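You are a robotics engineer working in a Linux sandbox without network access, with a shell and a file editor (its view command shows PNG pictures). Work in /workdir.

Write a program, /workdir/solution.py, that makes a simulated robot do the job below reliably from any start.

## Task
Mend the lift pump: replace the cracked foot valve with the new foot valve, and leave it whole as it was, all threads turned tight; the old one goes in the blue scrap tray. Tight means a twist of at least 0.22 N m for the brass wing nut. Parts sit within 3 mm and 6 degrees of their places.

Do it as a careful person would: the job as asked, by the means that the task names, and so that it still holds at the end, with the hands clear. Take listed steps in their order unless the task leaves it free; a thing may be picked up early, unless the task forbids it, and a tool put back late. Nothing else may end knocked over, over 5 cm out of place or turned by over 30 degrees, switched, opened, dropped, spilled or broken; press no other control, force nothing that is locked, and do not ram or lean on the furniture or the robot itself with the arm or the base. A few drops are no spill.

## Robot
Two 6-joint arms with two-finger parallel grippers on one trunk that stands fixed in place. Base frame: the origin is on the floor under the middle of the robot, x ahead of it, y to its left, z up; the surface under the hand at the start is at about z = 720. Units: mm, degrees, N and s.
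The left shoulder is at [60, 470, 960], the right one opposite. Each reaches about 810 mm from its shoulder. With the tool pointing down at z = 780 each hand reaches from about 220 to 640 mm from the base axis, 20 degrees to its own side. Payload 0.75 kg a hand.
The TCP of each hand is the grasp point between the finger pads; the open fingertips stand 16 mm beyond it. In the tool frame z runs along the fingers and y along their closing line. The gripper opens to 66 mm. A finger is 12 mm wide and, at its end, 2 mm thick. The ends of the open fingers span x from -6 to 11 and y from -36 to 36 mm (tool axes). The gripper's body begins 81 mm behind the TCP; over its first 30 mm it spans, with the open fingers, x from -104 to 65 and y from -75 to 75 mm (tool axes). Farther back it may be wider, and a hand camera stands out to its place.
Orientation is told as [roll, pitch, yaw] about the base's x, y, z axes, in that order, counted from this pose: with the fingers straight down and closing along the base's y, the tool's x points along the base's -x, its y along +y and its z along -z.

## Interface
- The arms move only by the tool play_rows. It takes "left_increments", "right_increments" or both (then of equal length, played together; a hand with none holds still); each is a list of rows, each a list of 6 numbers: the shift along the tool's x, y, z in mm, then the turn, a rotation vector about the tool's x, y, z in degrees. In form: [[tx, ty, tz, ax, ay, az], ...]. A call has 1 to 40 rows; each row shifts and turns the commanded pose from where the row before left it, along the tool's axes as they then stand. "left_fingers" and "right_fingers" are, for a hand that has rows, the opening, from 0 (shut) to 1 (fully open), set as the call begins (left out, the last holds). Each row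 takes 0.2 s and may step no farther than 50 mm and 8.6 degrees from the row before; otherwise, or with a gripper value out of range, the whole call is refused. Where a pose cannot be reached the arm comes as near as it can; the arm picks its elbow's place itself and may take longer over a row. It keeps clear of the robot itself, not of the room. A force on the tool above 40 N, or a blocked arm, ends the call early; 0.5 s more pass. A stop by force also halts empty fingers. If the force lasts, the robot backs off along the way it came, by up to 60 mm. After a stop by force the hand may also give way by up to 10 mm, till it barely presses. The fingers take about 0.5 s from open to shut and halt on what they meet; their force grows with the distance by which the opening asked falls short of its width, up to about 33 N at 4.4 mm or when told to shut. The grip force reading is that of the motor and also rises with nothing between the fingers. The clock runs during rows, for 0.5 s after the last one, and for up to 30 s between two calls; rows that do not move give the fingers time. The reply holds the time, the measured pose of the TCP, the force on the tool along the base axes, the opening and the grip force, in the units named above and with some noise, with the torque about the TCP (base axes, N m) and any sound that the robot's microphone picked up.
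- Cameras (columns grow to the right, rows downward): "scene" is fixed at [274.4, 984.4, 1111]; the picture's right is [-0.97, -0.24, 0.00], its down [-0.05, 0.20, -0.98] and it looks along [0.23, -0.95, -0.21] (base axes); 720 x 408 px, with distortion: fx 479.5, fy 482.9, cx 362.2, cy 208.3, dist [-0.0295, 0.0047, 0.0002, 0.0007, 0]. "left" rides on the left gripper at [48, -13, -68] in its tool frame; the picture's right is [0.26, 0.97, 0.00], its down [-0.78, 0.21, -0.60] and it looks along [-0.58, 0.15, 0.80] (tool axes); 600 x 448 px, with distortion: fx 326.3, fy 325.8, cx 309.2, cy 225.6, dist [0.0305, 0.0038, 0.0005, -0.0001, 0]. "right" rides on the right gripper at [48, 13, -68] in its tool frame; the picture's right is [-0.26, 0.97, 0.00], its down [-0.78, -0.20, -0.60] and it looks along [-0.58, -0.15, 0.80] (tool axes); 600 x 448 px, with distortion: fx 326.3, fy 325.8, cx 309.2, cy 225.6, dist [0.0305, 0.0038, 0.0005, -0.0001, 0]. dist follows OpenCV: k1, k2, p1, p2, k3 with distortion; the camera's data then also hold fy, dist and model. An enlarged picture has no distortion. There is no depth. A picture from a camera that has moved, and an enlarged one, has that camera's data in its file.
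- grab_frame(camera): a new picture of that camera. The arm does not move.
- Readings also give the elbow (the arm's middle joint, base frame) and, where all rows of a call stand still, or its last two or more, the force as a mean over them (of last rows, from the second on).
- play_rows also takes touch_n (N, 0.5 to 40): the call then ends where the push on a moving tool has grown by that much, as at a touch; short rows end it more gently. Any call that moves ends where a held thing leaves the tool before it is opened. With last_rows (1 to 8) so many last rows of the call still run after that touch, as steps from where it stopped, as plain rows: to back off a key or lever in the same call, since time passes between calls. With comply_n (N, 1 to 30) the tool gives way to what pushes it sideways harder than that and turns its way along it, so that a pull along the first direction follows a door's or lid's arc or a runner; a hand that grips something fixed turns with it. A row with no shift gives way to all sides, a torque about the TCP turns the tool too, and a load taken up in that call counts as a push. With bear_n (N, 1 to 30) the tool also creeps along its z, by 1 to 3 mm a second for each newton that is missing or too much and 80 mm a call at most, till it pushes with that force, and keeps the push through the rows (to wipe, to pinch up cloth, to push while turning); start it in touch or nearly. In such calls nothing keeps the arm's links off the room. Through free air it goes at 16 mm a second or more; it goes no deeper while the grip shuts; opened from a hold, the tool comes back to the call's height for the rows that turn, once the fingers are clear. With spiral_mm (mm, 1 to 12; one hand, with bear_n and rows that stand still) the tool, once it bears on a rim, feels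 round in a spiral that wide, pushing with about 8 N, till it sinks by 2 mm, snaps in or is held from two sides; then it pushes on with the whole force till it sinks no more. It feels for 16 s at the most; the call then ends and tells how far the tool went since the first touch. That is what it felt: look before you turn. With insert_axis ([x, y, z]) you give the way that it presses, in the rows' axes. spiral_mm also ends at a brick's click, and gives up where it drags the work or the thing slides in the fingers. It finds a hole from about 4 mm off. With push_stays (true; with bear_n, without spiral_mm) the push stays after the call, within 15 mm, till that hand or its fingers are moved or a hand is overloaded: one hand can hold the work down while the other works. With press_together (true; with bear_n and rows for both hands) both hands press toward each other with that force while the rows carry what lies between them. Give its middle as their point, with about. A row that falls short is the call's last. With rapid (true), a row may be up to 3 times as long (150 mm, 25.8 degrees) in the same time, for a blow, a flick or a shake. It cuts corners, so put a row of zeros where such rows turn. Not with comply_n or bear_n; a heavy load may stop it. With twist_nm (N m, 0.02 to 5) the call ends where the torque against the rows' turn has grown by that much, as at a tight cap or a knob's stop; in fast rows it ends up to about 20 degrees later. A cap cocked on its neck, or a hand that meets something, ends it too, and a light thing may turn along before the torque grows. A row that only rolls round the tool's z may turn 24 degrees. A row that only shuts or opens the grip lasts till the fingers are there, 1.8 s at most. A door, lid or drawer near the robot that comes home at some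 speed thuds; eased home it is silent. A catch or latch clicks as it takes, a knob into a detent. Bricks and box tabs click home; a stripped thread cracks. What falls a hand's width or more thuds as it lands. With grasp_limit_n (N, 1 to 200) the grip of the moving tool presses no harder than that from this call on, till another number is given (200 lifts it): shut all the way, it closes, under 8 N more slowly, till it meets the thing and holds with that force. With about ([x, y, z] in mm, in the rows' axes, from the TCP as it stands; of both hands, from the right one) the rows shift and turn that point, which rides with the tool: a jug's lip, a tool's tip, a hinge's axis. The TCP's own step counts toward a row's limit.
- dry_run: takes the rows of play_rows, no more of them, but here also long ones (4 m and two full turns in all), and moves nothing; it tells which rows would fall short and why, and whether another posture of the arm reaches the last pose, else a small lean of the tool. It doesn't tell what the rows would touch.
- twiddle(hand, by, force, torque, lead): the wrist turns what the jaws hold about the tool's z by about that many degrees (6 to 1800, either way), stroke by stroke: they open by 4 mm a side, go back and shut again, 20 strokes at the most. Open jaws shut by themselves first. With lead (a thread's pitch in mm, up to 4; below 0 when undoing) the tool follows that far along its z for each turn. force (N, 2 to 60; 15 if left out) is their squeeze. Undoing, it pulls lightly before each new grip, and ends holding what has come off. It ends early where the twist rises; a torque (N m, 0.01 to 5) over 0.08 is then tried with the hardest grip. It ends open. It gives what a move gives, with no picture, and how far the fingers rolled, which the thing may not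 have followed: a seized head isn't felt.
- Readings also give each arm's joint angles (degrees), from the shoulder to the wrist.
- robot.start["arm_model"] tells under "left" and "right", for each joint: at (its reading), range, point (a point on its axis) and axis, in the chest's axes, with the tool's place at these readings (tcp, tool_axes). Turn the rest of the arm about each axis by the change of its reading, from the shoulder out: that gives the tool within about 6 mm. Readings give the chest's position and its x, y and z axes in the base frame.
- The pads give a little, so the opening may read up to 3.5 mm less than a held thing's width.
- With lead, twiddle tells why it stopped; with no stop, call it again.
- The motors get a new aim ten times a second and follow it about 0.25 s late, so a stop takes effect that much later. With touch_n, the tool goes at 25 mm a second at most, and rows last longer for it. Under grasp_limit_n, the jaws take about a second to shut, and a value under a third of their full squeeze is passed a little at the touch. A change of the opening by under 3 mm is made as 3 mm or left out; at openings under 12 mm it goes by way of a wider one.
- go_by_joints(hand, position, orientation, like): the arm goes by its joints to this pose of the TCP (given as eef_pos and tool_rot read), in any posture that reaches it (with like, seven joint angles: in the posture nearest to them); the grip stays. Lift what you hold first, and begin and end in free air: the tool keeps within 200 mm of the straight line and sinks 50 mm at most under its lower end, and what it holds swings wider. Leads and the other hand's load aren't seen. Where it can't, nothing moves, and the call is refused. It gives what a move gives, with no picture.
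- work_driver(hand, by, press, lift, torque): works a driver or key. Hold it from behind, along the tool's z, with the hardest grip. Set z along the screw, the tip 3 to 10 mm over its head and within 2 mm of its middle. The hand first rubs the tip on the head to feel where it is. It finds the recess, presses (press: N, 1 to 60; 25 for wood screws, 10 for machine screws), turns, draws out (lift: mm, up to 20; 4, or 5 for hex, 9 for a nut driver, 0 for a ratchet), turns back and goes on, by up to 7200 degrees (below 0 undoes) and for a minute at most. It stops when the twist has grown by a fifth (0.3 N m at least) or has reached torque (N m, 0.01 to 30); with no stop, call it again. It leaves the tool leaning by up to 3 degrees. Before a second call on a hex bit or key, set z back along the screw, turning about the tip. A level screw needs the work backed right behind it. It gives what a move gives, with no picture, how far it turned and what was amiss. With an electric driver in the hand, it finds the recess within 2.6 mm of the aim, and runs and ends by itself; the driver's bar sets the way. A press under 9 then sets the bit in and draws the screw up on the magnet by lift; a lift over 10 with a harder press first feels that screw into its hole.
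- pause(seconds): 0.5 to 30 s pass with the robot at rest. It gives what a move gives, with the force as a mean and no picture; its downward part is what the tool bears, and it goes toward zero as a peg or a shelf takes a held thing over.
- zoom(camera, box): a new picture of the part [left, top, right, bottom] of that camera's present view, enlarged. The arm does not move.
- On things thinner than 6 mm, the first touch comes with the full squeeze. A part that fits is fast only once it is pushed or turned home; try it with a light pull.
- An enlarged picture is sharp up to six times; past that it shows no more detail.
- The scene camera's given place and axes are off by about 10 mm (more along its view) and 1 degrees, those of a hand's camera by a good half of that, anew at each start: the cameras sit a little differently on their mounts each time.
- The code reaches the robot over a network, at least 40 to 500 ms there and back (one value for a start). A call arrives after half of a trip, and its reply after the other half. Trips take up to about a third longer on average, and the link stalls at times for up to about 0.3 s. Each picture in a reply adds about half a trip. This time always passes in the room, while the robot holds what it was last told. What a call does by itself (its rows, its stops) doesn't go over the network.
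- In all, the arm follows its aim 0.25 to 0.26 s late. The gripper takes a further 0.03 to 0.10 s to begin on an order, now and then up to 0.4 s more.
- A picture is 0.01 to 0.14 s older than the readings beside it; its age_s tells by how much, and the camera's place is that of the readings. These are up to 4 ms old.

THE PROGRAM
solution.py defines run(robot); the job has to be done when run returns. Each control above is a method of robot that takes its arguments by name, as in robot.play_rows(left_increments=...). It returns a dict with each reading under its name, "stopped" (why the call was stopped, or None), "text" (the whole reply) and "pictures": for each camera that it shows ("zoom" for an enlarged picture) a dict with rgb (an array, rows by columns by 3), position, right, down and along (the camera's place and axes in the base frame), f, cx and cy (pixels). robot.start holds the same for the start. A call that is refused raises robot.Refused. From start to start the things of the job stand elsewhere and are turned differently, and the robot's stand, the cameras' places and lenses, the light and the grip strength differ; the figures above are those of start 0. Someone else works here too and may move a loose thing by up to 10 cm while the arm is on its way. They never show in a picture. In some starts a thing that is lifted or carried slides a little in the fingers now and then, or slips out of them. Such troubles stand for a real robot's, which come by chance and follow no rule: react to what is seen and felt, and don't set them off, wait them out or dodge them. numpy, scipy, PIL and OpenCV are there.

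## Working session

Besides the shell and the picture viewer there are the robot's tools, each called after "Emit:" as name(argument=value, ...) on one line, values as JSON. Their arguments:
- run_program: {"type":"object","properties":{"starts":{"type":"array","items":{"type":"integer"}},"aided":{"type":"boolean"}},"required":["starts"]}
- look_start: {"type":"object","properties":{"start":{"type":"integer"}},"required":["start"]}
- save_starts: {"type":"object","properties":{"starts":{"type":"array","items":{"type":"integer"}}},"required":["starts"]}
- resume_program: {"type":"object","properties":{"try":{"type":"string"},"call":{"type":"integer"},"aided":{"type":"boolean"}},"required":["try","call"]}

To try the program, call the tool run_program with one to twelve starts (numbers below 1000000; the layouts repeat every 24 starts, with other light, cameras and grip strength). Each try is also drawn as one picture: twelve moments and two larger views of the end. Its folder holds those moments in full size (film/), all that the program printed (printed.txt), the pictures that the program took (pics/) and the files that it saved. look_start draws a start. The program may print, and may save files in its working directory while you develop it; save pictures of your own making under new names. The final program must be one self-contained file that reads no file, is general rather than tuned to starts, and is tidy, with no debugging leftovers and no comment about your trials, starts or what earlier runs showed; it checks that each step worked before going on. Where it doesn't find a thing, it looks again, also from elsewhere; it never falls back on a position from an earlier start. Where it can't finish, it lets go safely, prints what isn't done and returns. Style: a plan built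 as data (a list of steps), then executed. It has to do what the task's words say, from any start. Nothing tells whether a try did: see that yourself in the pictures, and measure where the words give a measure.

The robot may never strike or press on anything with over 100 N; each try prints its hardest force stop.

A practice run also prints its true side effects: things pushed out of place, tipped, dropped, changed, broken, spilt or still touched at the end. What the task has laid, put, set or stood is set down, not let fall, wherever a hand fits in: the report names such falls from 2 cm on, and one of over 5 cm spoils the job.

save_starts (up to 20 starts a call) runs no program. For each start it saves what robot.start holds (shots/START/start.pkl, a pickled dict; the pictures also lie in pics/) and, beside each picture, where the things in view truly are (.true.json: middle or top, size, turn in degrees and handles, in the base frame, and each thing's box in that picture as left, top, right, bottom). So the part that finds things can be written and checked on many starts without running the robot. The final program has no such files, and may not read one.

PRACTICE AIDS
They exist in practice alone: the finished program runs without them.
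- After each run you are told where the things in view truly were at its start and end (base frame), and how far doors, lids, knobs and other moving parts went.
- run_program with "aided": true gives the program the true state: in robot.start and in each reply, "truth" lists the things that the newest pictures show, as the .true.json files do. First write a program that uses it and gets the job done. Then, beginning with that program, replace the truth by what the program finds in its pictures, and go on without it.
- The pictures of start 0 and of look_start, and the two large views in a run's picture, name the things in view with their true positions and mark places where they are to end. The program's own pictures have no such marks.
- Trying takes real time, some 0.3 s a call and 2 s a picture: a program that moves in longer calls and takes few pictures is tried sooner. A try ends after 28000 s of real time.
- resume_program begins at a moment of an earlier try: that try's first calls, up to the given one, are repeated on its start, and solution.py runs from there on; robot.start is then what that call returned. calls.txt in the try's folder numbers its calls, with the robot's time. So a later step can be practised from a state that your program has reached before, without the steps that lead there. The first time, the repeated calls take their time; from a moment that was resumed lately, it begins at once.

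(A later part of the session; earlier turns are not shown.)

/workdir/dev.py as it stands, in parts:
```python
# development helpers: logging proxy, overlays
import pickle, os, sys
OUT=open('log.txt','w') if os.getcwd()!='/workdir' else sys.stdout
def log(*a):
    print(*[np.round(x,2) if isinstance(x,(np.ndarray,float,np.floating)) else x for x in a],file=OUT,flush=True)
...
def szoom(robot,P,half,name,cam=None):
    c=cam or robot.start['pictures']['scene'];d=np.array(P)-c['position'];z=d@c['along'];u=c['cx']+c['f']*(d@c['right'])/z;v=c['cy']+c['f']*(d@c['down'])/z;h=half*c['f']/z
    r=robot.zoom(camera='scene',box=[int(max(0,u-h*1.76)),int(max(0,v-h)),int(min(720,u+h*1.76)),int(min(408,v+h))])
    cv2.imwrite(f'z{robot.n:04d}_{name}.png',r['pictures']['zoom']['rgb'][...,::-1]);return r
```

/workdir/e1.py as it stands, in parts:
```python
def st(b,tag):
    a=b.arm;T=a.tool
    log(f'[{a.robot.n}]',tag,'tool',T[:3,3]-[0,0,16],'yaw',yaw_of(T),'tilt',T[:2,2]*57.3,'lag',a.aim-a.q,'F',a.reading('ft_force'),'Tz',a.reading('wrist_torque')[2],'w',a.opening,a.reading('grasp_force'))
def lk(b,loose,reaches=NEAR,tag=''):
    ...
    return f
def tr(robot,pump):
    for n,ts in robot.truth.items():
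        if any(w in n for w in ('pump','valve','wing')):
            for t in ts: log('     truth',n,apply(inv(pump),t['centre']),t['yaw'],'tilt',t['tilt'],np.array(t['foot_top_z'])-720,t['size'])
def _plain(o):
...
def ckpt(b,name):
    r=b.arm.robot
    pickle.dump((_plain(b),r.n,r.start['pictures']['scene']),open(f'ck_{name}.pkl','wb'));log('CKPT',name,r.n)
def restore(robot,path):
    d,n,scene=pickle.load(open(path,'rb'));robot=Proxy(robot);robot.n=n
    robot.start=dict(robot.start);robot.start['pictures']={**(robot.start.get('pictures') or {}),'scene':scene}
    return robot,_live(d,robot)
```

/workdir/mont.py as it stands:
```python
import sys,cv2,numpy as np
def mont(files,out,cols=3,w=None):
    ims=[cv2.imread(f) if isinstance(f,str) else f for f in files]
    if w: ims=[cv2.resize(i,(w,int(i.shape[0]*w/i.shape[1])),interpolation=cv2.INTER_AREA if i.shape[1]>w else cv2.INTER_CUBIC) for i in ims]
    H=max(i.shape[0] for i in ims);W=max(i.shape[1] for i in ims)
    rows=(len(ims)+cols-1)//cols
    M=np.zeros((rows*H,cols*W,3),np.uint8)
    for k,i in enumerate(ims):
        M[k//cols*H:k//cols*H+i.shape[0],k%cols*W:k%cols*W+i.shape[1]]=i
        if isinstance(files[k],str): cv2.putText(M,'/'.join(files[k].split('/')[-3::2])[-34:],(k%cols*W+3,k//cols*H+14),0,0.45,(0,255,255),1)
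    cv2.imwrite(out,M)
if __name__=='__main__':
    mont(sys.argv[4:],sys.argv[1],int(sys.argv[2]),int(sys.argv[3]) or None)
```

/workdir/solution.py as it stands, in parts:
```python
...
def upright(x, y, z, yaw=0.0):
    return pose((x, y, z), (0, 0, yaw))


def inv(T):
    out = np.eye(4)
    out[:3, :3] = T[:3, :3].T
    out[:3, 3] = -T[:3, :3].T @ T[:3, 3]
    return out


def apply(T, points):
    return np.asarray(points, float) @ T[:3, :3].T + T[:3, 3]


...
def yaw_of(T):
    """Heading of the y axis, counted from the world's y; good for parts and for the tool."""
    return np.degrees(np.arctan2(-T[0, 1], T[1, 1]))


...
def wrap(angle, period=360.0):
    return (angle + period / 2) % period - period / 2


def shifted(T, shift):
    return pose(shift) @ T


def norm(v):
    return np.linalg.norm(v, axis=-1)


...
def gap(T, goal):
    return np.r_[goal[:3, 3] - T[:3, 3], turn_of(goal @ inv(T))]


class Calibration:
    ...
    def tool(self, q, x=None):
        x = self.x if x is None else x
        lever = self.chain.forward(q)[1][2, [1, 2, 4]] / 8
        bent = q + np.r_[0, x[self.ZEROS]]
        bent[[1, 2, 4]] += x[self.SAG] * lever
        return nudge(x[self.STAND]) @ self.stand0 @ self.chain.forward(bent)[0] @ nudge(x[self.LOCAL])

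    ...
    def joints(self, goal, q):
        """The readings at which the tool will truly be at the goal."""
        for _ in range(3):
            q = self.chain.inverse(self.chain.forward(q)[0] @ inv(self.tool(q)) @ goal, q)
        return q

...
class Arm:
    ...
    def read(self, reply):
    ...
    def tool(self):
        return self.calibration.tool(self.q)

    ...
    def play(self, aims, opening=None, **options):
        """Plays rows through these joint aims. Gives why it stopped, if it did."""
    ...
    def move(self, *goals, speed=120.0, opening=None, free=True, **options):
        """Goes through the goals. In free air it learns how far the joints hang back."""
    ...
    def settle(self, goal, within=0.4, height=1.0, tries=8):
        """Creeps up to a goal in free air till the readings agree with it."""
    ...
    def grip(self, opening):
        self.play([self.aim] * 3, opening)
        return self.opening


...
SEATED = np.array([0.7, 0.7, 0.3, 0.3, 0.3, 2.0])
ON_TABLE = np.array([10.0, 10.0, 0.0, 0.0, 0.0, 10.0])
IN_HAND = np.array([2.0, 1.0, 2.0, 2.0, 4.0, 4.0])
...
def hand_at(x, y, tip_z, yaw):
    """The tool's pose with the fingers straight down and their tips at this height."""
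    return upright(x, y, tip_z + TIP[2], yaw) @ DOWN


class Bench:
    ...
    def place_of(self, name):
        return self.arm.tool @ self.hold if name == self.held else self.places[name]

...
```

View /workdir/v/sc.png

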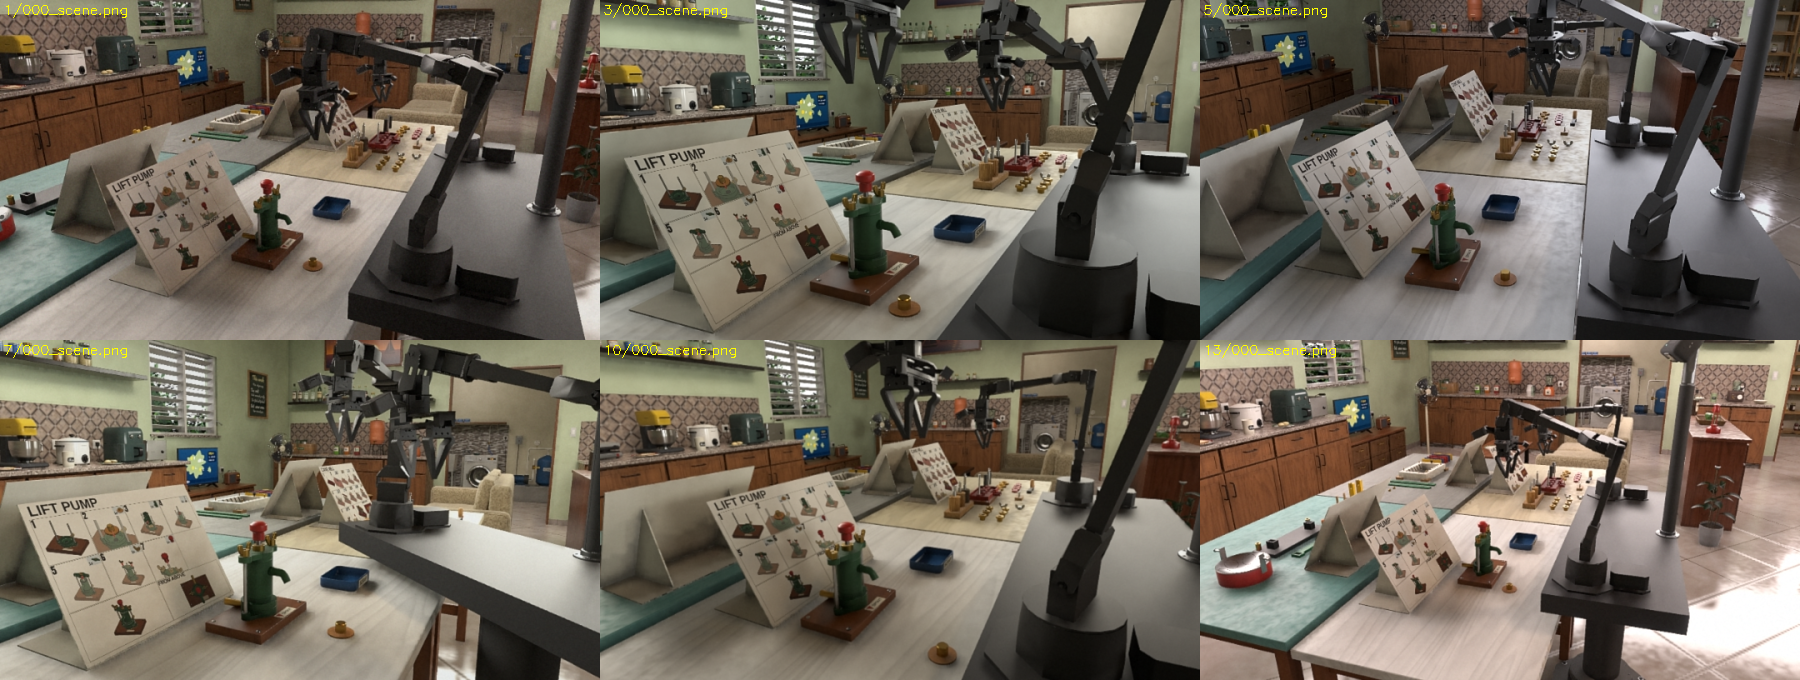

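```bash
cd /workdir; cat > x3.py <<'E'
def run(robot):
    robot,b=restore(robot,'/workdir/runs/009_start0/ck_knobgrip.pkl');a=b.arm;pump=upright(555,280,720)
    b.hold=inv(a.tool)@b.places['knob'];b.held='knob'
    s=a.move(hand_at(3.5,0,295,0),speed=30,free=False);st(b,f'pulled {s}')
    b.places['plunger']=upright(0,0,117)
    lk(b,{'knob':IN_HAND,'head':SEATED},tag='held')
    a.move(hand_at(-20,190,280,0),hand_at(-20,190,35,0));st(b,'over')
    lk(b,{'knob':IN_HAND},tag='over')
    s=a.move(hand_at(-20,190,13,0),speed=20,free=False);st(b,f'down {s}');tr(robot,pump)
    a.grip(55);b.places['knob']=b.place_of('knob');b.held=None
    a.move(hand_at(-20,190,60,0));lk(b,{'knob':ON_TABLE},tag='parked');tr(robot,pump)
    a.move(hand_at(-20,190,280,0),hand_at(3.5,0,275,0),opening=30)
    seated={n:SEATED for n in ('head','left nut','right nut','barrel')}
    lk(b,{**seated,'plunger':[1,1,5,1,1,0]},tag='rod')
    a.move(hand_at(3.5,0,238,0),speed=40);st(b,'at rod');a.grip(0);st(b,'grip rod')
    s=a.move(hand_at(3.5,0,172,0),speed=30,free=False);st(b,f'pushed {s}')
    a.grip(30);b.places['plunger']=upright(0,0,59)
    a.move(hand_at(3.5,0,215,0));lk(b,{**seated,'plunger':[1,1,5,1,1,0]},tag='rod');tr(robot,pump)
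    a.move(hand_at(0,52,195,-90),opening=36);st(b,'over nut');lk(b,seated,tag='nut')
    g=hand_at(0,52,182,-90)
    a.move(g,speed=40);st(b,'over nut');a.settle(g,0.7,2);st(b,'over nut')
    g=hand_at(0,52,155,-90)
    a.move(g,speed=40);st(b,'at nut');lk(b,seated,tag='nut');szoom(robot,apply(pump,(0,52,165)),40,'nut')
    ckpt(b,'nut')
    a.grip(0);st(b,'grip nut');lk(b,seated,tag='nut');szoom(robot,apply(pump,(0,52,165)),40,'nut')
    for i in range(8):
        a.read(robot.twiddle(hand='left',by=-180,force=30,lead=-1.25));a.aim=a.q.copy();st(b,'twiddled');szoom(robot,apply(pump,(0,52,165)),40,'nut');tr(robot,pump)
E
cat src/*.py dev.py e1.py x3.py > solution.py
```

```text
(no output)
```

Emit:
resume_program(try="runs/009_start0", call=28, aided=true)

```text
start 0: the program ran to its end; ended at 353 s after 41 calls; force stops 0; side effects: lift nut0 is still touched; picture: runs/011_start0/film.png
truly, at the start (base frame, mm): new foot valve middle [396.0, 290.0, 732.0], turned -60.0 degrees; pump barrel middle [532.0, 280.0, 810.0], turned -90.0 degrees; pump plunger middle [555.0, 280.0, 844.0], turned -90.0 degrees; pump head middle [555.0, 280.0, 872.0], turned -90.0 degrees; brass wing nut middle [555.0, 332.0, 884.0], turned -90.0 degrees; brass wing nut middle [555.0, 228.0, 884.0], turned -90.0 degrees; red pump knob middle [555.0, 280.0, 913.0], turned -90.0 degrees; brass bush middle [375.0, -546.0, 731.0], turned -90.0 degrees; brass bush middle [445.0, -540.0, 731.0], turned -90.0 degrees; pale roller middle [570.0, -547.0, 793.0], turned -90.0 degrees; brass bush middle [375.0, -614.0, 731.0], turned -90.0 degrees; brass bush middle [445.0, -608.0, 731.0], turned -90.0 degrees; pale roller middle [570.0, -625.0, 793.0], turned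 -90.0 degrees; brass bush middle [445.0, -676.0, 731.0], turned -90.0 degrees; brass bush middle [375.0, -682.0, 731.0], turned -90.0 degrees; roller holder middle [570.0, -625.0, 734.0], turned -90.0 degrees
truly, at the end (base frame, mm): new foot valve middle [396.0, 290.0, 732.0], turned -60.0 degrees; pump barrel middle [532.0, 280.0, 810.0], turned -90.0 degrees; pump plunger middle [555.0, 279.0, 847.0], turned -90.0 degrees; pump head middle [555.0, 279.0, 872.0], turned -90.0 degrees; brass wing nut middle [555.0, 332.0, 885.0], turned 167.0 degrees; brass wing nut middle [555.0, 228.0, 884.0], turned -90.0 degrees; red pump knob middle [534.0, 468.0, 738.0], turned -89.0 degrees; leaflet middle [775.0, 307.0, 853.0], turned -95.0 degrees; brass bush middle [375.0, -546.0, 731.0], turned -90.0 degrees; brass bush middle [445.0, -540.0, 731.0], turned -90.0 degrees; pale roller middle [570.0, -547.0, 793.0], turned -90.0 degrees; brass bush middle [375.0, -614.0, 731.0], turned -90.0 degrees; brass bush middle [445.0, -608.0, 731.0], turned -90.0 degrees; pale roller middle [570.0, -625.0, 793.0], turned -90.0 degrees; brass bush middle [445.0, -676.0, 731.0], turned -90.0 degrees; brass bush middle [375.0, -682.0, 731.0], turned -90.0 degrees
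```

```bash
cd /workdir; cat runs/011_start0/log.txt | grep -v "truth new\|truth pump barrel\|truth pump head" | cut -c1-330; python mont.py v/r11.png 3 600 runs/011_start0/f*.png runs/011_start0/z*.png; ls runs/011_start0
```

```text
   [29] play_rows: heard: pop
[29] pulled None tool [  4.69  -0.66 295.16] yaw 0.15 tilt [ 0.13 -0.08] lag [-0.34 -0.61  1.16  0.17 -0.79 -0.08] F [-16.3   6.4  -6.5] Tz 0.04 w 34.3 32.9
[30] look held cam corr [ 0.07  0.22 -0.2   0.03  0.02  0.04] {'knob': (101, 84), 'head': (104, 88), 'base': (94, 90)}
        knob [  2.93  -0.62 275.4   -0.76  -2.42  -0.03] hold [ -1.81  -0.04 -36.02  -0.71  -2.33  -0.15]
        head [  0.6   -0.03 140.01  -0.02   0.02   0.19]
[31] over tool [-19.88 186.57  34.83] yaw -0.57 tilt [ 0.02 -0.14] lag [-0.02 -0.04  1.   -0.22 -0.74  0.11] F [1.5 0.5 2.3] Tz 0.05 w 34.3 32.9
[32] look over cam corr [ 0.96  0.09  0.26 -0.01  0.15 -0.02] {'knob': (100, 82), 'base': (39, 39)}
        knob [-21.21 187.63  14.45  -1.12  -3.25  -0.57] hold [ -1.28  -0.12 -36.23  -1.07  -3.24  -0.1 ]
[33] down None tool [-18.5  189.14  20.06] yaw 0.63 tilt [ 0.37 -0.32] lag [-0.55  0.8   0.53 -0.47 -1.23  0.29] F [-7.5 -1.1 11.1] Tz -0.02 w 34.3 33.1
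     truth pump plunger [  1.   0. 182.] -90.0 tilt 0 [116. 248.] [45.0, 45.0, 131.0]
     truth brass wing nut [  0.  52. 164.] -90.0 tilt 0 [152. 177.] [44.0, 19.0, 25.0]
     truth brass wing nut [  0. -52. 164.] -90.0 tilt 0 [152. 177.] [44.0, 19.0, 25.0]
     truth red pump knob [-21. 188.  19.] -89.0 tilt 1 [ 0. 37.] [36.0, 36.0, 37.0]
[36] look parked cam corr [-1.16 -1.1   1.92  0.18 -0.16  0.04] {'knob': (84, 79), 'base': (34, 34)}
        knob [-18.38 186.93  -4.61  -1.27  -3.89   2.48]
     truth pump plunger [  1.   0. 182.] -90.0 tilt 0 [116. 248.] [45.0, 45.0, 131.0]
     truth brass wing nut [  0.  52. 164.] -90.0 tilt 0 [152. 177.] [44.0, 19.0, 25.0]
     truth brass wing nut [  0. -52. 164.] -90.0 tilt 0 [152. 177.] [44.0, 19.0, 25.0]
     truth red pump knob [-21. 188.  18.] -89.0 tilt 0 [ 0. 37.] [36.0, 36.0, 37.0]
[38] look rod cam corr [-0.14  0.77 -1.11 -0.07 -0.13  0.04] {'head': (113, 95), 'left nut': (59, 49), 'right nut': (70, 51), 'barrel': (0, 0), 'plunger': (33, 19), 'base': (95, 87)}
        head [  0.39   0.16 139.99  -0.02   0.06   0.25]
        left nut [  0.16  52.34 151.96  -0.02  -0.14  -0.2 ]
        right nut [  0.37 -52.15 152.07  -0.02  -0.17   0.28]
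        barrel [ 0.   -0.03 40.04 -0.    0.03  1.7 ]
        plunger [  0.18  -0.05 116.99   0.06   0.2    0.  ]
[39] at rod tool [  3.81   0.17 235.5 ] yaw 0.01 tilt [ 0.38 -0.05] lag [-0.17 -1.52  0.75  0.2  -0.27 -0.37] F [17.4 -6.2  3.1] Tz 0.05 w 30.1 0.0
[40] grip rod tool [  3.09  -0.03 235.56] yaw 0.02 tilt [ 0.16 -0.16] lag [-0.15 -1.52  0.76  0.01 -0.45 -0.37] F [ 2.6 -1.7 -0.1] Tz 0.1 w 9.1 33.3
[41] pushed None tool [  3.87  -0.43 181.29] yaw -0.17 tilt [ 1.07 -0.45] lag [-0.18  1.04  0.63 -0.11 -0.21  0.09] F [ 1.3 -1.2  8.4] Tz -0.02 w 9.1 32.8
[44] look rod cam corr [ 0.05 -0.21  0.12  0.02  0.05  0.01] {'head': (154, 122), 'left nut': (74, 49), 'right nut': (90, 60), 'barrel': (2, 2), 'plunger': (22, 21), 'base': (84, 70)}
        head [  0.47   0.   140.04  -0.01   0.11   0.01]
        left nut [  0.16  52.39 151.95  -0.03  -0.17   0.02]
        right nut [  0.22 -52.1  152.05  -0.05  -0.21   0.13]
        barrel [ 0.   -0.05 40.04  0.    0.03  1.81]
        plunger [ 0.22 -0.02 61.51 -0.    0.49  0.  ]
     truth pump plunger [  1.   0. 128.] -90.0 tilt 1 [ 62. 194.] [45.0, 45.0, 131.0]
     truth brass wing nut [  0.  52. 164.] -90.0 tilt 0 [152. 177.] [44.0, 19.0, 25.0]
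     truth brass wing nut [  0. -52. 164.] -90.0 tilt 0 [152. 177.] [44.0, 19.0, 25.0]
     truth red pump knob [-21. 188.  18.] -89.0 tilt 0 [ 0. 37.] [36.0, 36.0, 37.0]
[45] over nut tool [  1.16  52.92 195.07] yaw -89.78 tilt [ 0.2  -0.24] lag [-0.29 -1.83  1.4  -0.01 -0.76 -0.36] F [13.3 -3.3 -0.7] Tz 0.11 w 36.0 0.1
[46] look nut cam corr [ 0.02 -0.04 -0.29 -0.05 -0.03 -0.17] {'head': (111, 81), 'left nut': (90, 71), 'right nut': (42, 31), 'barrel': (22, 11), 'base': (167, 135)}
        head [  0.28  -0.1  140.02   0.05   0.11  -0.02]
        left nut [  0.01  51.98 151.96  -0.05  -0.22   0.56]
        right nut [ -0.02 -52.3  152.08  -0.04  -0.23   0.36]
        barrel [ 0.14  0.21 40.04 -0.06  0.08  0.84]
[47] over nut tool [ -0.48  52.3  182.48] yaw -90.23 tilt [0.23 0.26] lag [ 0.22 -0.13  1.03  0.11 -0.57 -0.3 ] F [-0.2  0.2  3.4] Tz 0.08 w 36.0 0.1
[47] over nut tool [ -0.48  52.3  182.48] yaw -90.23 tilt [0.23 0.26] lag [ 0.22 -0.13  1.03  0.11 -0.57 -0.3 ] F [-0.2  0.2  3.4] Tz 0.08 w 36.0 0.1
[48] at nut tool [  0.27  52.49 156.31] yaw -89.82 tilt [ 0.14 -0.03] lag [-0.36 -0.04  1.11  0.28 -0.63  0.16] F [ 0.5 -0.6  3.1] Tz -0.05 w 36.0 0.1
[49] look nut cam corr [ 0.08 -0.37 -0.21 -0.03  0.04 -0.05] {'head': (136, 90), 'left nut': (91, 73), 'right nut': (42, 23), 'barrel': (5, 5), 'base': (185, 154)}
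        head [  0.17  -0.23 140.04   0.15   0.11   0.11]
        left nut [ -0.17  51.76 151.97  -0.03  -0.34   0.28]
        right nut [ -0.01 -52.43 152.11  -0.04  -0.25   0.35]
        barrel [ 0.16  0.22 40.04 -0.06  0.09  0.84]
CKPT nut 50
[51] grip nut tool [ -0.33  52.52 155.68] yaw -89.76 tilt [-0.01 -0.09] lag [-0.39 -0.07  1.05  0.2  -0.68  0.16] F [ 2.  -0.9  4.9] Tz -0.04 w 17.8 32.9
[52] look nut cam corr [ 0.03 -0.08  0.07 -0.02 -0.03  0.01] {'head': (78, 50), 'left nut': (83, 66), 'right nut': (41, 22), 'barrel': (11, 4), 'base': (185, 145)}
        head [  0.01  -0.22 140.19   0.15   0.14  -0.48]
        left nut [ -0.1   51.65 151.94  -0.03  -0.37   0.44]
        right nut [  0.2  -52.39 152.1   -0.04  -0.24   1.96]
        barrel [ 0.04  0.24 40.05 -0.07  0.07  0.74]
   [54] twiddle: fingers rolled: -165.0 | strokes: 6 | stopped: the arm has no room for the strokes
[54] twiddled tool [  4.66  50.15 160.2 ] yaw 160.2 tilt [ 0.16 -0.86] lag [0. 0. 0. 0. 0. 0.] F [ 5.3 -1.1  4.7] Tz 0.08 w 16.8 33.1
     truth pump plunger [  0.  -1. 127.] -90.0 tilt 1 [ 61. 193.] [45.0, 45.0, 131.0]
     truth brass wing nut [  0.  52. 165.] 137.0 tilt 0 [153. 178.] [44.0, 19.0, 25.0]
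     truth brass wing nut [  0. -52. 164.] -90.0 tilt 0 [152. 177.] [44.0, 19.0, 25.0]
     truth red pump knob [-21. 188.  18.] -89.0 tilt 0 [ 0. 37.] [36.0, 36.0, 37.0]
   [56] twiddle: fingers rolled: -3.0 | strokes: 3 | stopped: the arm has no room for the strokes
[56] twiddled tool [  4.84  50.52 160.47] yaw 161.45 tilt [-0.65 -1.35] lag [0. 0. 0. 0. 0. 0.] F [ 6.5 -2.3  2.9] Tz -0.12 w 16.4 32.7
     truth pump plunger [  0.  -1. 127.] -90.0 tilt 1 [ 61. 193.] [45.0, 45.0, 131.0]
     truth brass wing nut [  0.  52. 165.] 139.0 tilt 0 [153. 178.] [44.0, 19.0, 25.0]
     truth brass wing nut [  0. -52. 164.] -90.0 tilt 0 [152. 177.] [44.0, 19.0, 25.0]
     truth red pump knob [-21. 188.  18.] -89.0 tilt 0 [ 0. 37.] [36.0, 36.0, 37.0]
   [58] twiddle: fingers rolled: 0.0 | strokes: 0 | stopped: the grip shut on nothing
[58] twiddled tool [ 10.54  48.38 161.4 ] yaw 161.38 tilt [ 1.06 -1.66] lag [0. 0. 0. 0. 0. 0.] F [1.3 0.  0.7] Tz 0.03 w 3.8 32.5
     truth pump plunger [  0.  -1. 127.] -90.0 tilt 1 [ 61. 193.] [45.0, 45.0, 131.0]
     truth brass wing nut [  0.  52. 165.] 161.0 tilt 0 [153. 178.] [44.0, 19.0, 25.0]
     truth brass wing nut [  0. -52. 164.] -90.0 tilt 0 [152. 177.] [44.0, 19.0, 25.0]
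     truth red pump knob [-21. 188.  18.] -89.0 tilt 0 [ 0. 37.] [36.0, 36.0, 37.0]
   [60] twiddle: fingers rolled: -3.0 | strokes: 3 | stopped: the arm has no room for the strokes
[60] twiddled tool [ 10.61  48.99 163.29] yaw 162.4 tilt [ 0.04 -2.54] lag [0. 0. 0. 0. 0. 0.] F [ 1.6 -2.5  2.3] Tz 0.02 w 3.8 33.4
     truth pump plunger [  0.  -1. 127.] -90.0 tilt 1 [ 61. 193.] [45.0, 45.0, 131.0]
     truth brass wing nut [  0.  52. 165.] 163.0 tilt 0 [153. 178.] [44.0, 19.0, 25.0]
     truth brass wing nut [  0. -52. 164.] -90.0 tilt 0 [152. 177.] [44.0, 19.0, 25.0]
     truth red pump knob [-21. 188.  18.] -89.0 tilt 0 [ 0. 37.] [36.0, 36.0, 37.0]
   [62] twiddle: fingers rolled: -3.0 | strokes: 3 | stopped: the arm has no room for the strokes
[62] twiddled tool [ 13.22  48.62 163.47] yaw 162.67 tilt [ 0.65 -3.14] lag [0. 0. 0. 0. 0. 0.] F [ 6.5 -2.6  0.5] Tz 0.02 w 3.8 33.2
     truth pump plunger [  0.  -1. 127.] -90.0 tilt 1 [ 61. 193.] [45.0, 45.0, 131.0]
     truth brass wing nut [  0.  52. 165.] 164.0 tilt 0 [153. 178.] [44.0, 19.0, 25.0]
     truth brass wing nut [  0. -52. 164.] -90.0 tilt 0 [152. 177.] [44.0, 19.0, 25.0]
     truth red pump knob [-21. 188.  18.] -89.0 tilt 0 [ 0. 37.] [36.0, 36.0, 37.0]
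   [64] twiddle: fingers rolled: -3.0 | strokes: 3 | stopped: the arm has no room for the strokes
[64] twiddled tool [ 15.2   47.64 164.66] yaw 162.46 tilt [ 1.06 -3.46] lag [0. 0. 0. 0. 0. 0.] F [12.2 -3.6  3.6] Tz -0.04 w 3.8 33.1
     truth pump plunger [  0.  -1. 127.] -90.0 tilt 1 [ 61. 193.] [45.0, 45.0, 131.0]
     truth brass wing nut [  0.  52. 165.] 163.0 tilt 0 [153. 178.] [44.0, 19.0, 25.0]
     truth brass wing nut [  0. -52. 164.] -90.0 tilt 0 [152. 177.] [44.0, 19.0, 25.0]
     truth red pump knob [-21. 188.  18.] -89.0 tilt 0 [ 0. 37.] [36.0, 36.0, 37.0]
   [66] twiddle: fingers rolled: -3.0 | strokes: 3 | stopped: the arm has no room for the strokes
[66] twiddled tool [ 17.54  47.98 163.87] yaw 163.05 tilt [ 1.65 -4.08] lag [0. 0. 0. 0. 0. 0.] F [-3.9  0.1  0.4] Tz -0.04 w 3.8 33.3
     truth pump plunger [  0.  -1. 127.] -90.0 tilt 1 [ 61. 193.] [45.0, 45.0, 131.0]
     truth brass wing nut [  0.  52. 165.] 165.0 tilt 0 [153. 178.] [44.0, 19.0, 25.0]
     truth brass wing nut [  0. -52. 164.] -90.0 tilt 0 [152. 177.] [44.0, 19.0, 25.0]
     truth red pump knob [-21. 188.  18.] -89.0 tilt 0 [ 0. 37.] [36.0, 36.0, 37.0]
   [68] twiddle: fingers rolled: -3.0 | strokes: 3 | stopped: the arm has no room for the strokes
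[68] twiddled tool [ 18.88  48.06 164.14] yaw 162.76 tilt [ 2.3  -4.01] lag [0. 0. 0. 0. 0. 0.] F [ 3.4 -2.4  0.3] Tz -0.02 w 3.8 32.4
     truth pump plunger [  0.  -1. 127.] -90.0 tilt 1 [ 61. 193.] [45.0, 45.0, 131.0]
     truth brass wing nut [  0.  52. 165.] 167.0 tilt 0 [153. 178.] [44.0, 19.0, 25.0]
     truth brass wing nut [  0. -52. 164.] -90.0 tilt 0 [152. 177.] [44.0, 19.0, 25.0]
     truth red pump knob [-21. 188.  18.] -89.0 tilt 0 [ 0. 37.] [36.0, 36.0, 37.0]
calls.txt
ck_nut.pkl
f0030_held.png
f0032_over.png
f0036_parked.png
f0038_rod.png
f0044_rod.png
f0046_nut.png
f0049_nut.png
f0052_nut.png
film
film.png
log.txt
pics
printed.txt
rec0030.pkl
rec0032.pkl
rec0036.pkl
rec0038.pkl
rec0044.pkl
rec0046.pkl
rec0049.pkl
rec0052.pkl
solution.py
z0050_nut.png
z0053_nut.png
z0055_nut.png
z0057_nut.png
z0059_nut.png
z0061_nut.png
z0063_nut.png
z0065_nut.png
z0067_nut.png
z0069_nut.png
```

View /workdir/v/r11.png

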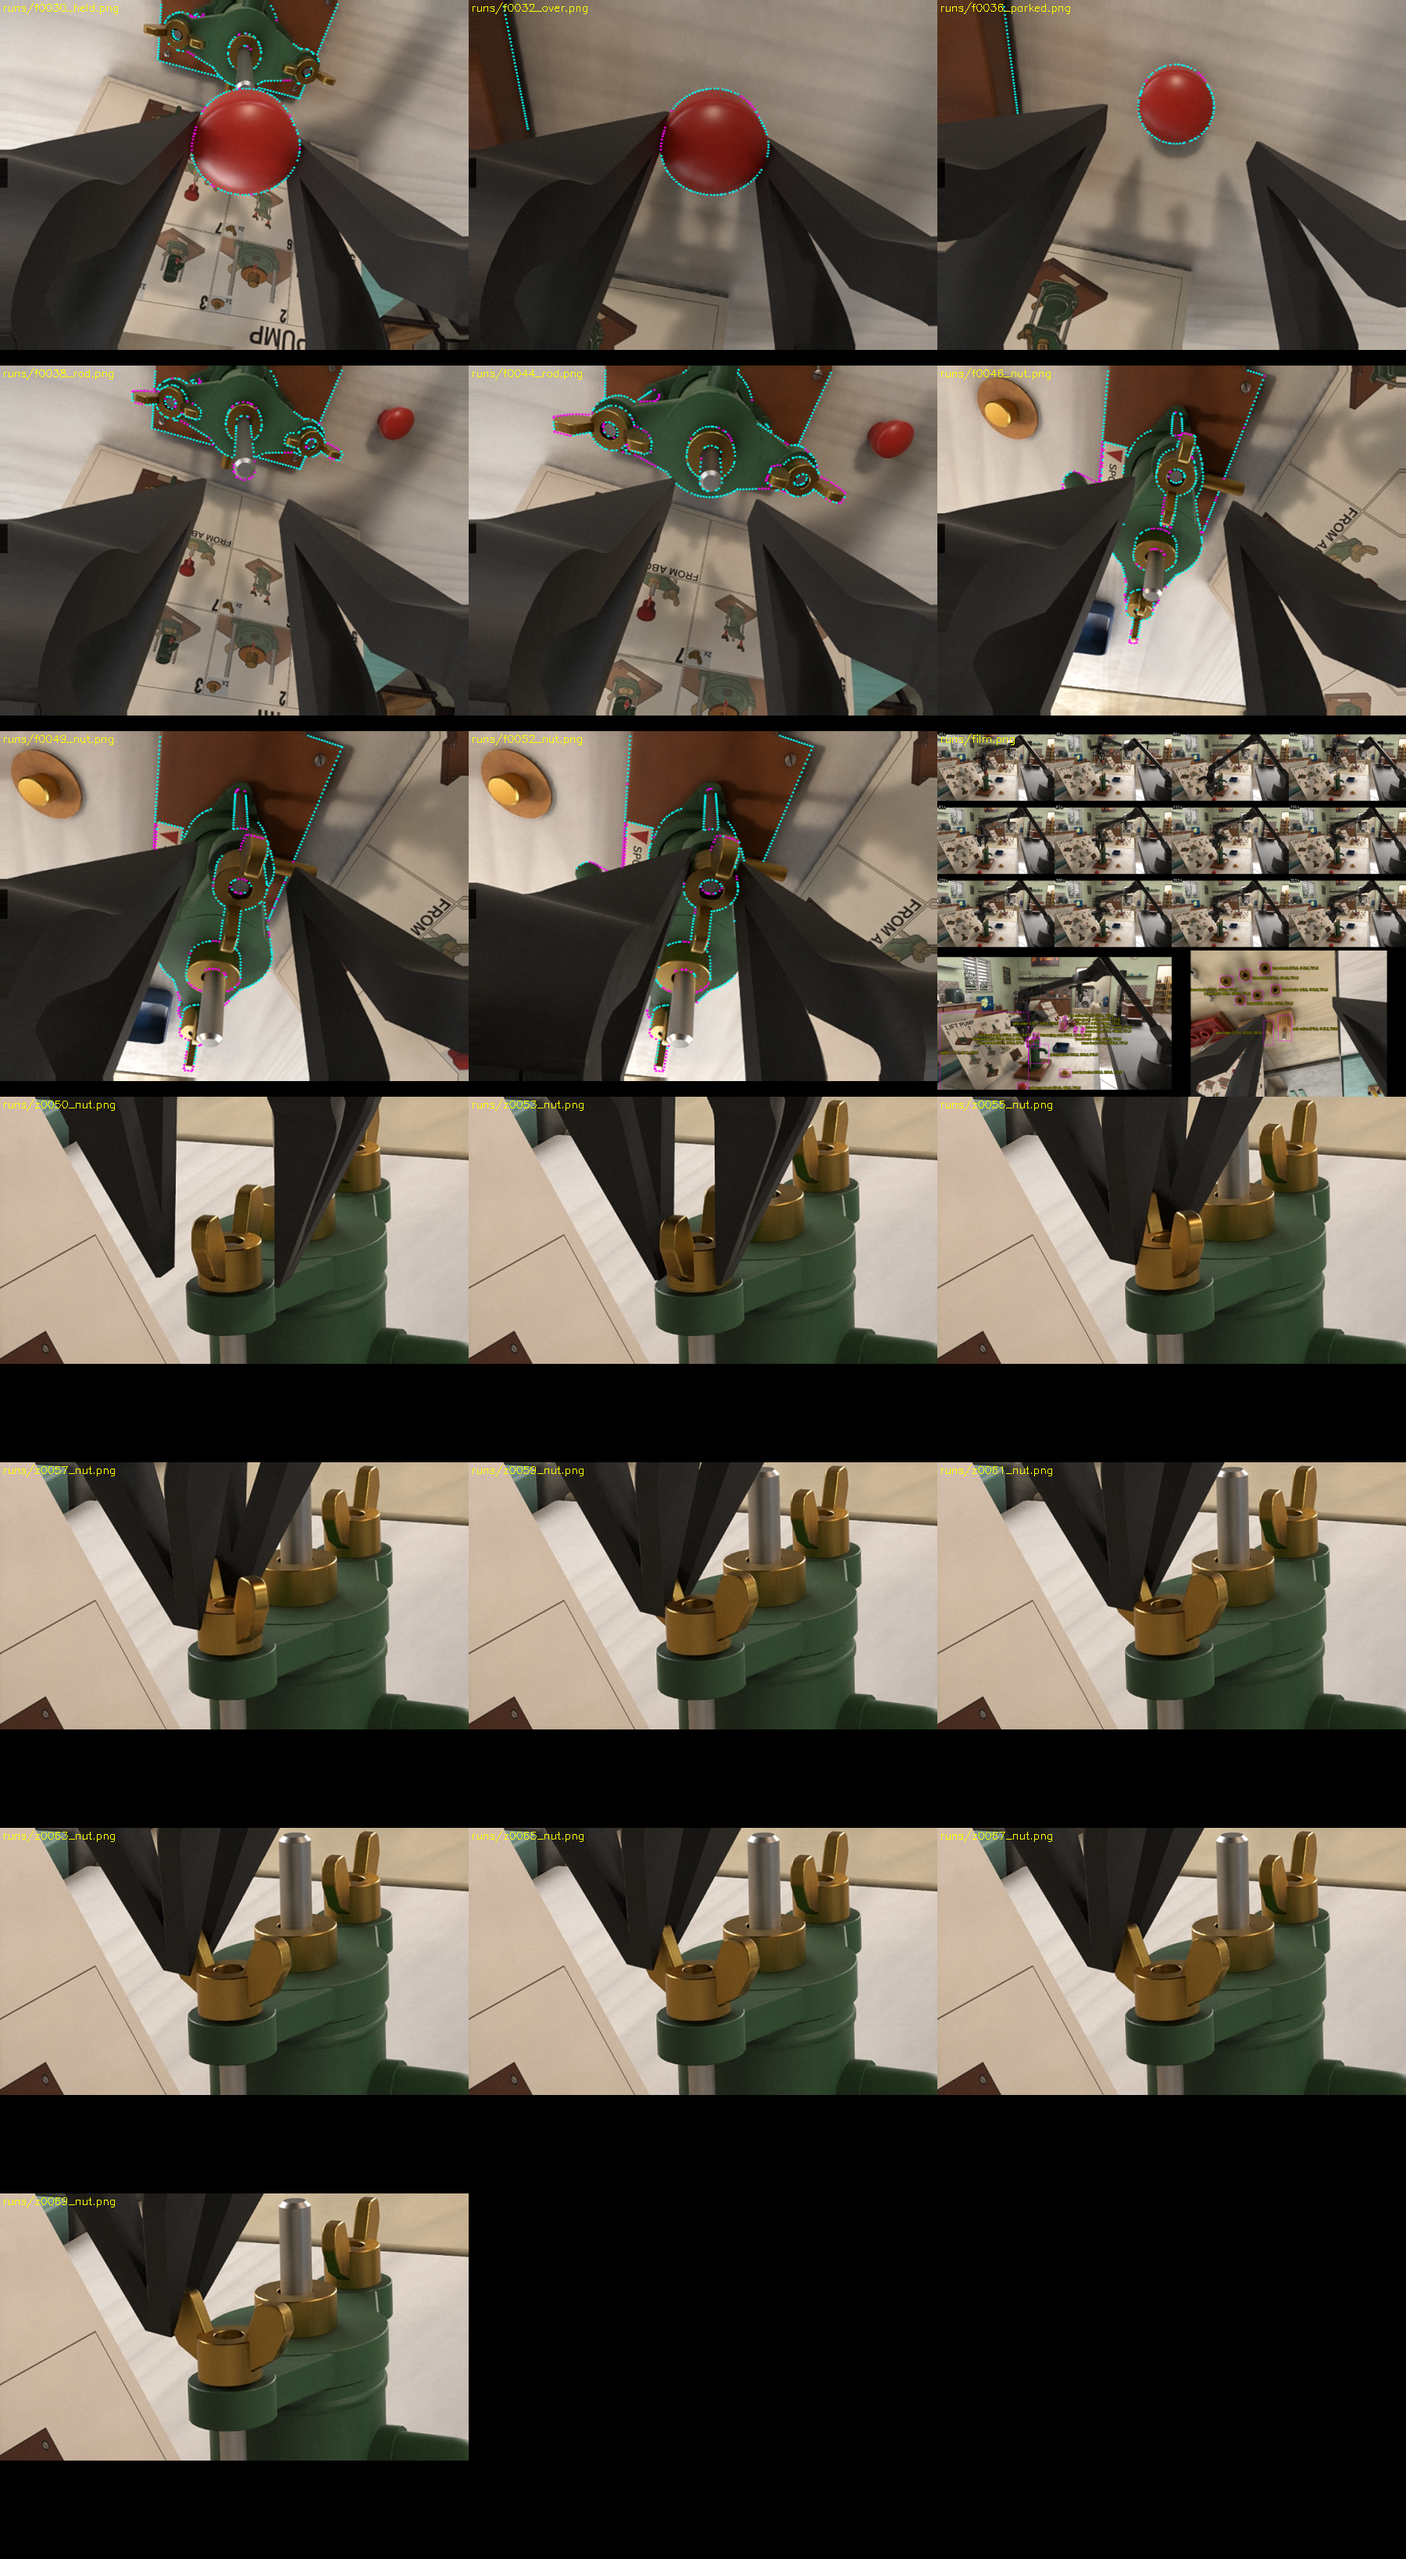

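```bash
cd /workdir
python - <<'E'
s=open('dev.py').read()
s=s.replace("import pickle, os, sys","import pickle, os, sys, time")
open('dev.py','w').write(s)
s=open('e1.py').read()
s=s.replace("def tr(robot,pump):","def tr(robot,pump,only=('pump','valve','wing')):").replace("for w in ('pump','valve','wing')):\n            for t","for w in only):\n            for t")
open('e1.py','w').write(s)
E
cat > x4.py <<'E'
def run(robot):
    robot,b=restore(robot,'/workdir/runs/011_start0/ck_nut.pkl');a=b.arm;pump=upright(555,280,720);t0=time.time()
    R=np.eye(6)[5]*a.spin_sign
    log('q',a.q,a.spin_sign)
    for i in range(18):
        z=b.places['left nut'][2,3]
        a.grip(0);st(b,'grip');q0=a.q.copy();T0=a.tool
        a0=a.aim.copy()
        if i==0:
            for d in (3,6,10,15,20,30): a.play([a0+R*d]);st(b,f'loosen {d}')
        a.play([a0+R*180]);st(b,'turned')
        z1=a.tool[2,3];base=a.aim.copy()
        up=a.calibration.joints(shifted(a.tool,(0,0,8)),a.q)-a.q
        a.play([base+up+np.sign(up)*a.BAND*[0,1,1,0,1,0]]*2);st(b,'pull');rise=a.tool[2,3]-z1
        if rise>4: log('FREE',i);break
        a.play([base]*2)
        a.grip(47)
        a.play([base-R*180]);st(b,'back')
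        lk(b,{'left nut':[.3,.3,1,.3,.3,10],'head':SEATED},tag='nut');tr(robot,pump,['wing'])
        n=b.places['left nut'];g=hand_at(0,52,n[2,3]+5,-90+wrap(yaw_of(n),180))
        o=gap(a.tool,g)
        if norm(o[:2])>1 or abs(o[2])>2 or abs(o[5])>10: a.move(g,speed=40);st(b,'centred')
        if i%3==0: szoom(robot,apply(pump,(0,52,165)),40,'nut')
        ckpt(b,f's{i}')
    szoom(robot,apply(pump,(0,52,165)),40,'nut');tr(robot,pump,['wing'])
    log('real',time.time()-t0)
E
cat src/*.py dev.py e1.py x4.py > solution.py
```

```text
(no output)
```

Emit:
resume_program(try="runs/011_start0", call=50, aided=true)

```text
start 0: the program ran to its end; ended at 235 s after 110 calls; force stops 0; side effects: lift nut0 is still touched; picture: runs/012_start0/film.png
truly, at the start (base frame, mm): new foot valve middle [396.0, 290.0, 732.0], turned -60.0 degrees; pump barrel middle [532.0, 280.0, 810.0], turned -90.0 degrees; pump plunger middle [555.0, 280.0, 844.0], turned -90.0 degrees; pump head middle [555.0, 280.0, 872.0], turned -90.0 degrees; brass wing nut middle [555.0, 332.0, 884.0], turned -90.0 degrees; brass wing nut middle [555.0, 228.0, 884.0], turned -90.0 degrees; red pump knob middle [555.0, 280.0, 913.0], turned -90.0 degrees; brass bush middle [375.0, -546.0, 731.0], turned -90.0 degrees; brass bush middle [445.0, -540.0, 731.0], turned -90.0 degrees; pale roller middle [570.0, -547.0, 793.0], turned -90.0 degrees; brass bush middle [375.0, -614.0, 731.0], turned -90.0 degrees; brass bush middle [445.0, -608.0, 731.0], turned -90.0 degrees; pale roller middle [570.0, -625.0, 793.0], turned -90.0 degrees; brass bush middle [445.0, -676.0, 731.0], turned -90.0 degrees; brass bush middle [375.0, -682.0, 731.0], turned -90.0 degrees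; roller holder middle [570.0, -625.0, 734.0], turned -90.0 degrees
truly, at the end (base frame, mm): new foot valve middle [396.0, 290.0, 732.0], turned -60.0 degrees; pump barrel middle [532.0, 280.0, 810.0], turned -90.0 degrees; pump plunger middle [556.0, 280.0, 848.0], turned -90.0 degrees; pump head middle [555.0, 280.0, 872.0], turned -90.0 degrees; brass wing nut middle [553.0, 333.0, 903.0], turned 5.0 degrees; brass wing nut middle [555.0, 228.0, 884.0], turned -90.0 degrees; red pump knob middle [534.0, 468.0, 738.0], turned -89.0 degrees; leaflet middle [775.0, 307.0, 853.0], turned -95.0 degrees; brass bush middle [375.0, -546.0, 731.0], turned -90.0 degrees; brass bush middle [445.0, -540.0, 731.0], turned -90.0 degrees; pale roller middle [570.0, -547.0, 793.0], turned -90.0 degrees; brass bush middle [375.0, -614.0, 731.0], turned -90.0 degrees; brass bush middle [445.0, -608.0, 731.0], turned -90.0 degrees; pale roller middle [570.0, -625.0, 793.0], turned -90.0 degrees; brass bush middle [445.0, -676.0, 731.0], turned -90.0 degrees; brass bush middle [375.0, -682.0, 731.0], turned -90.0 degrees
```

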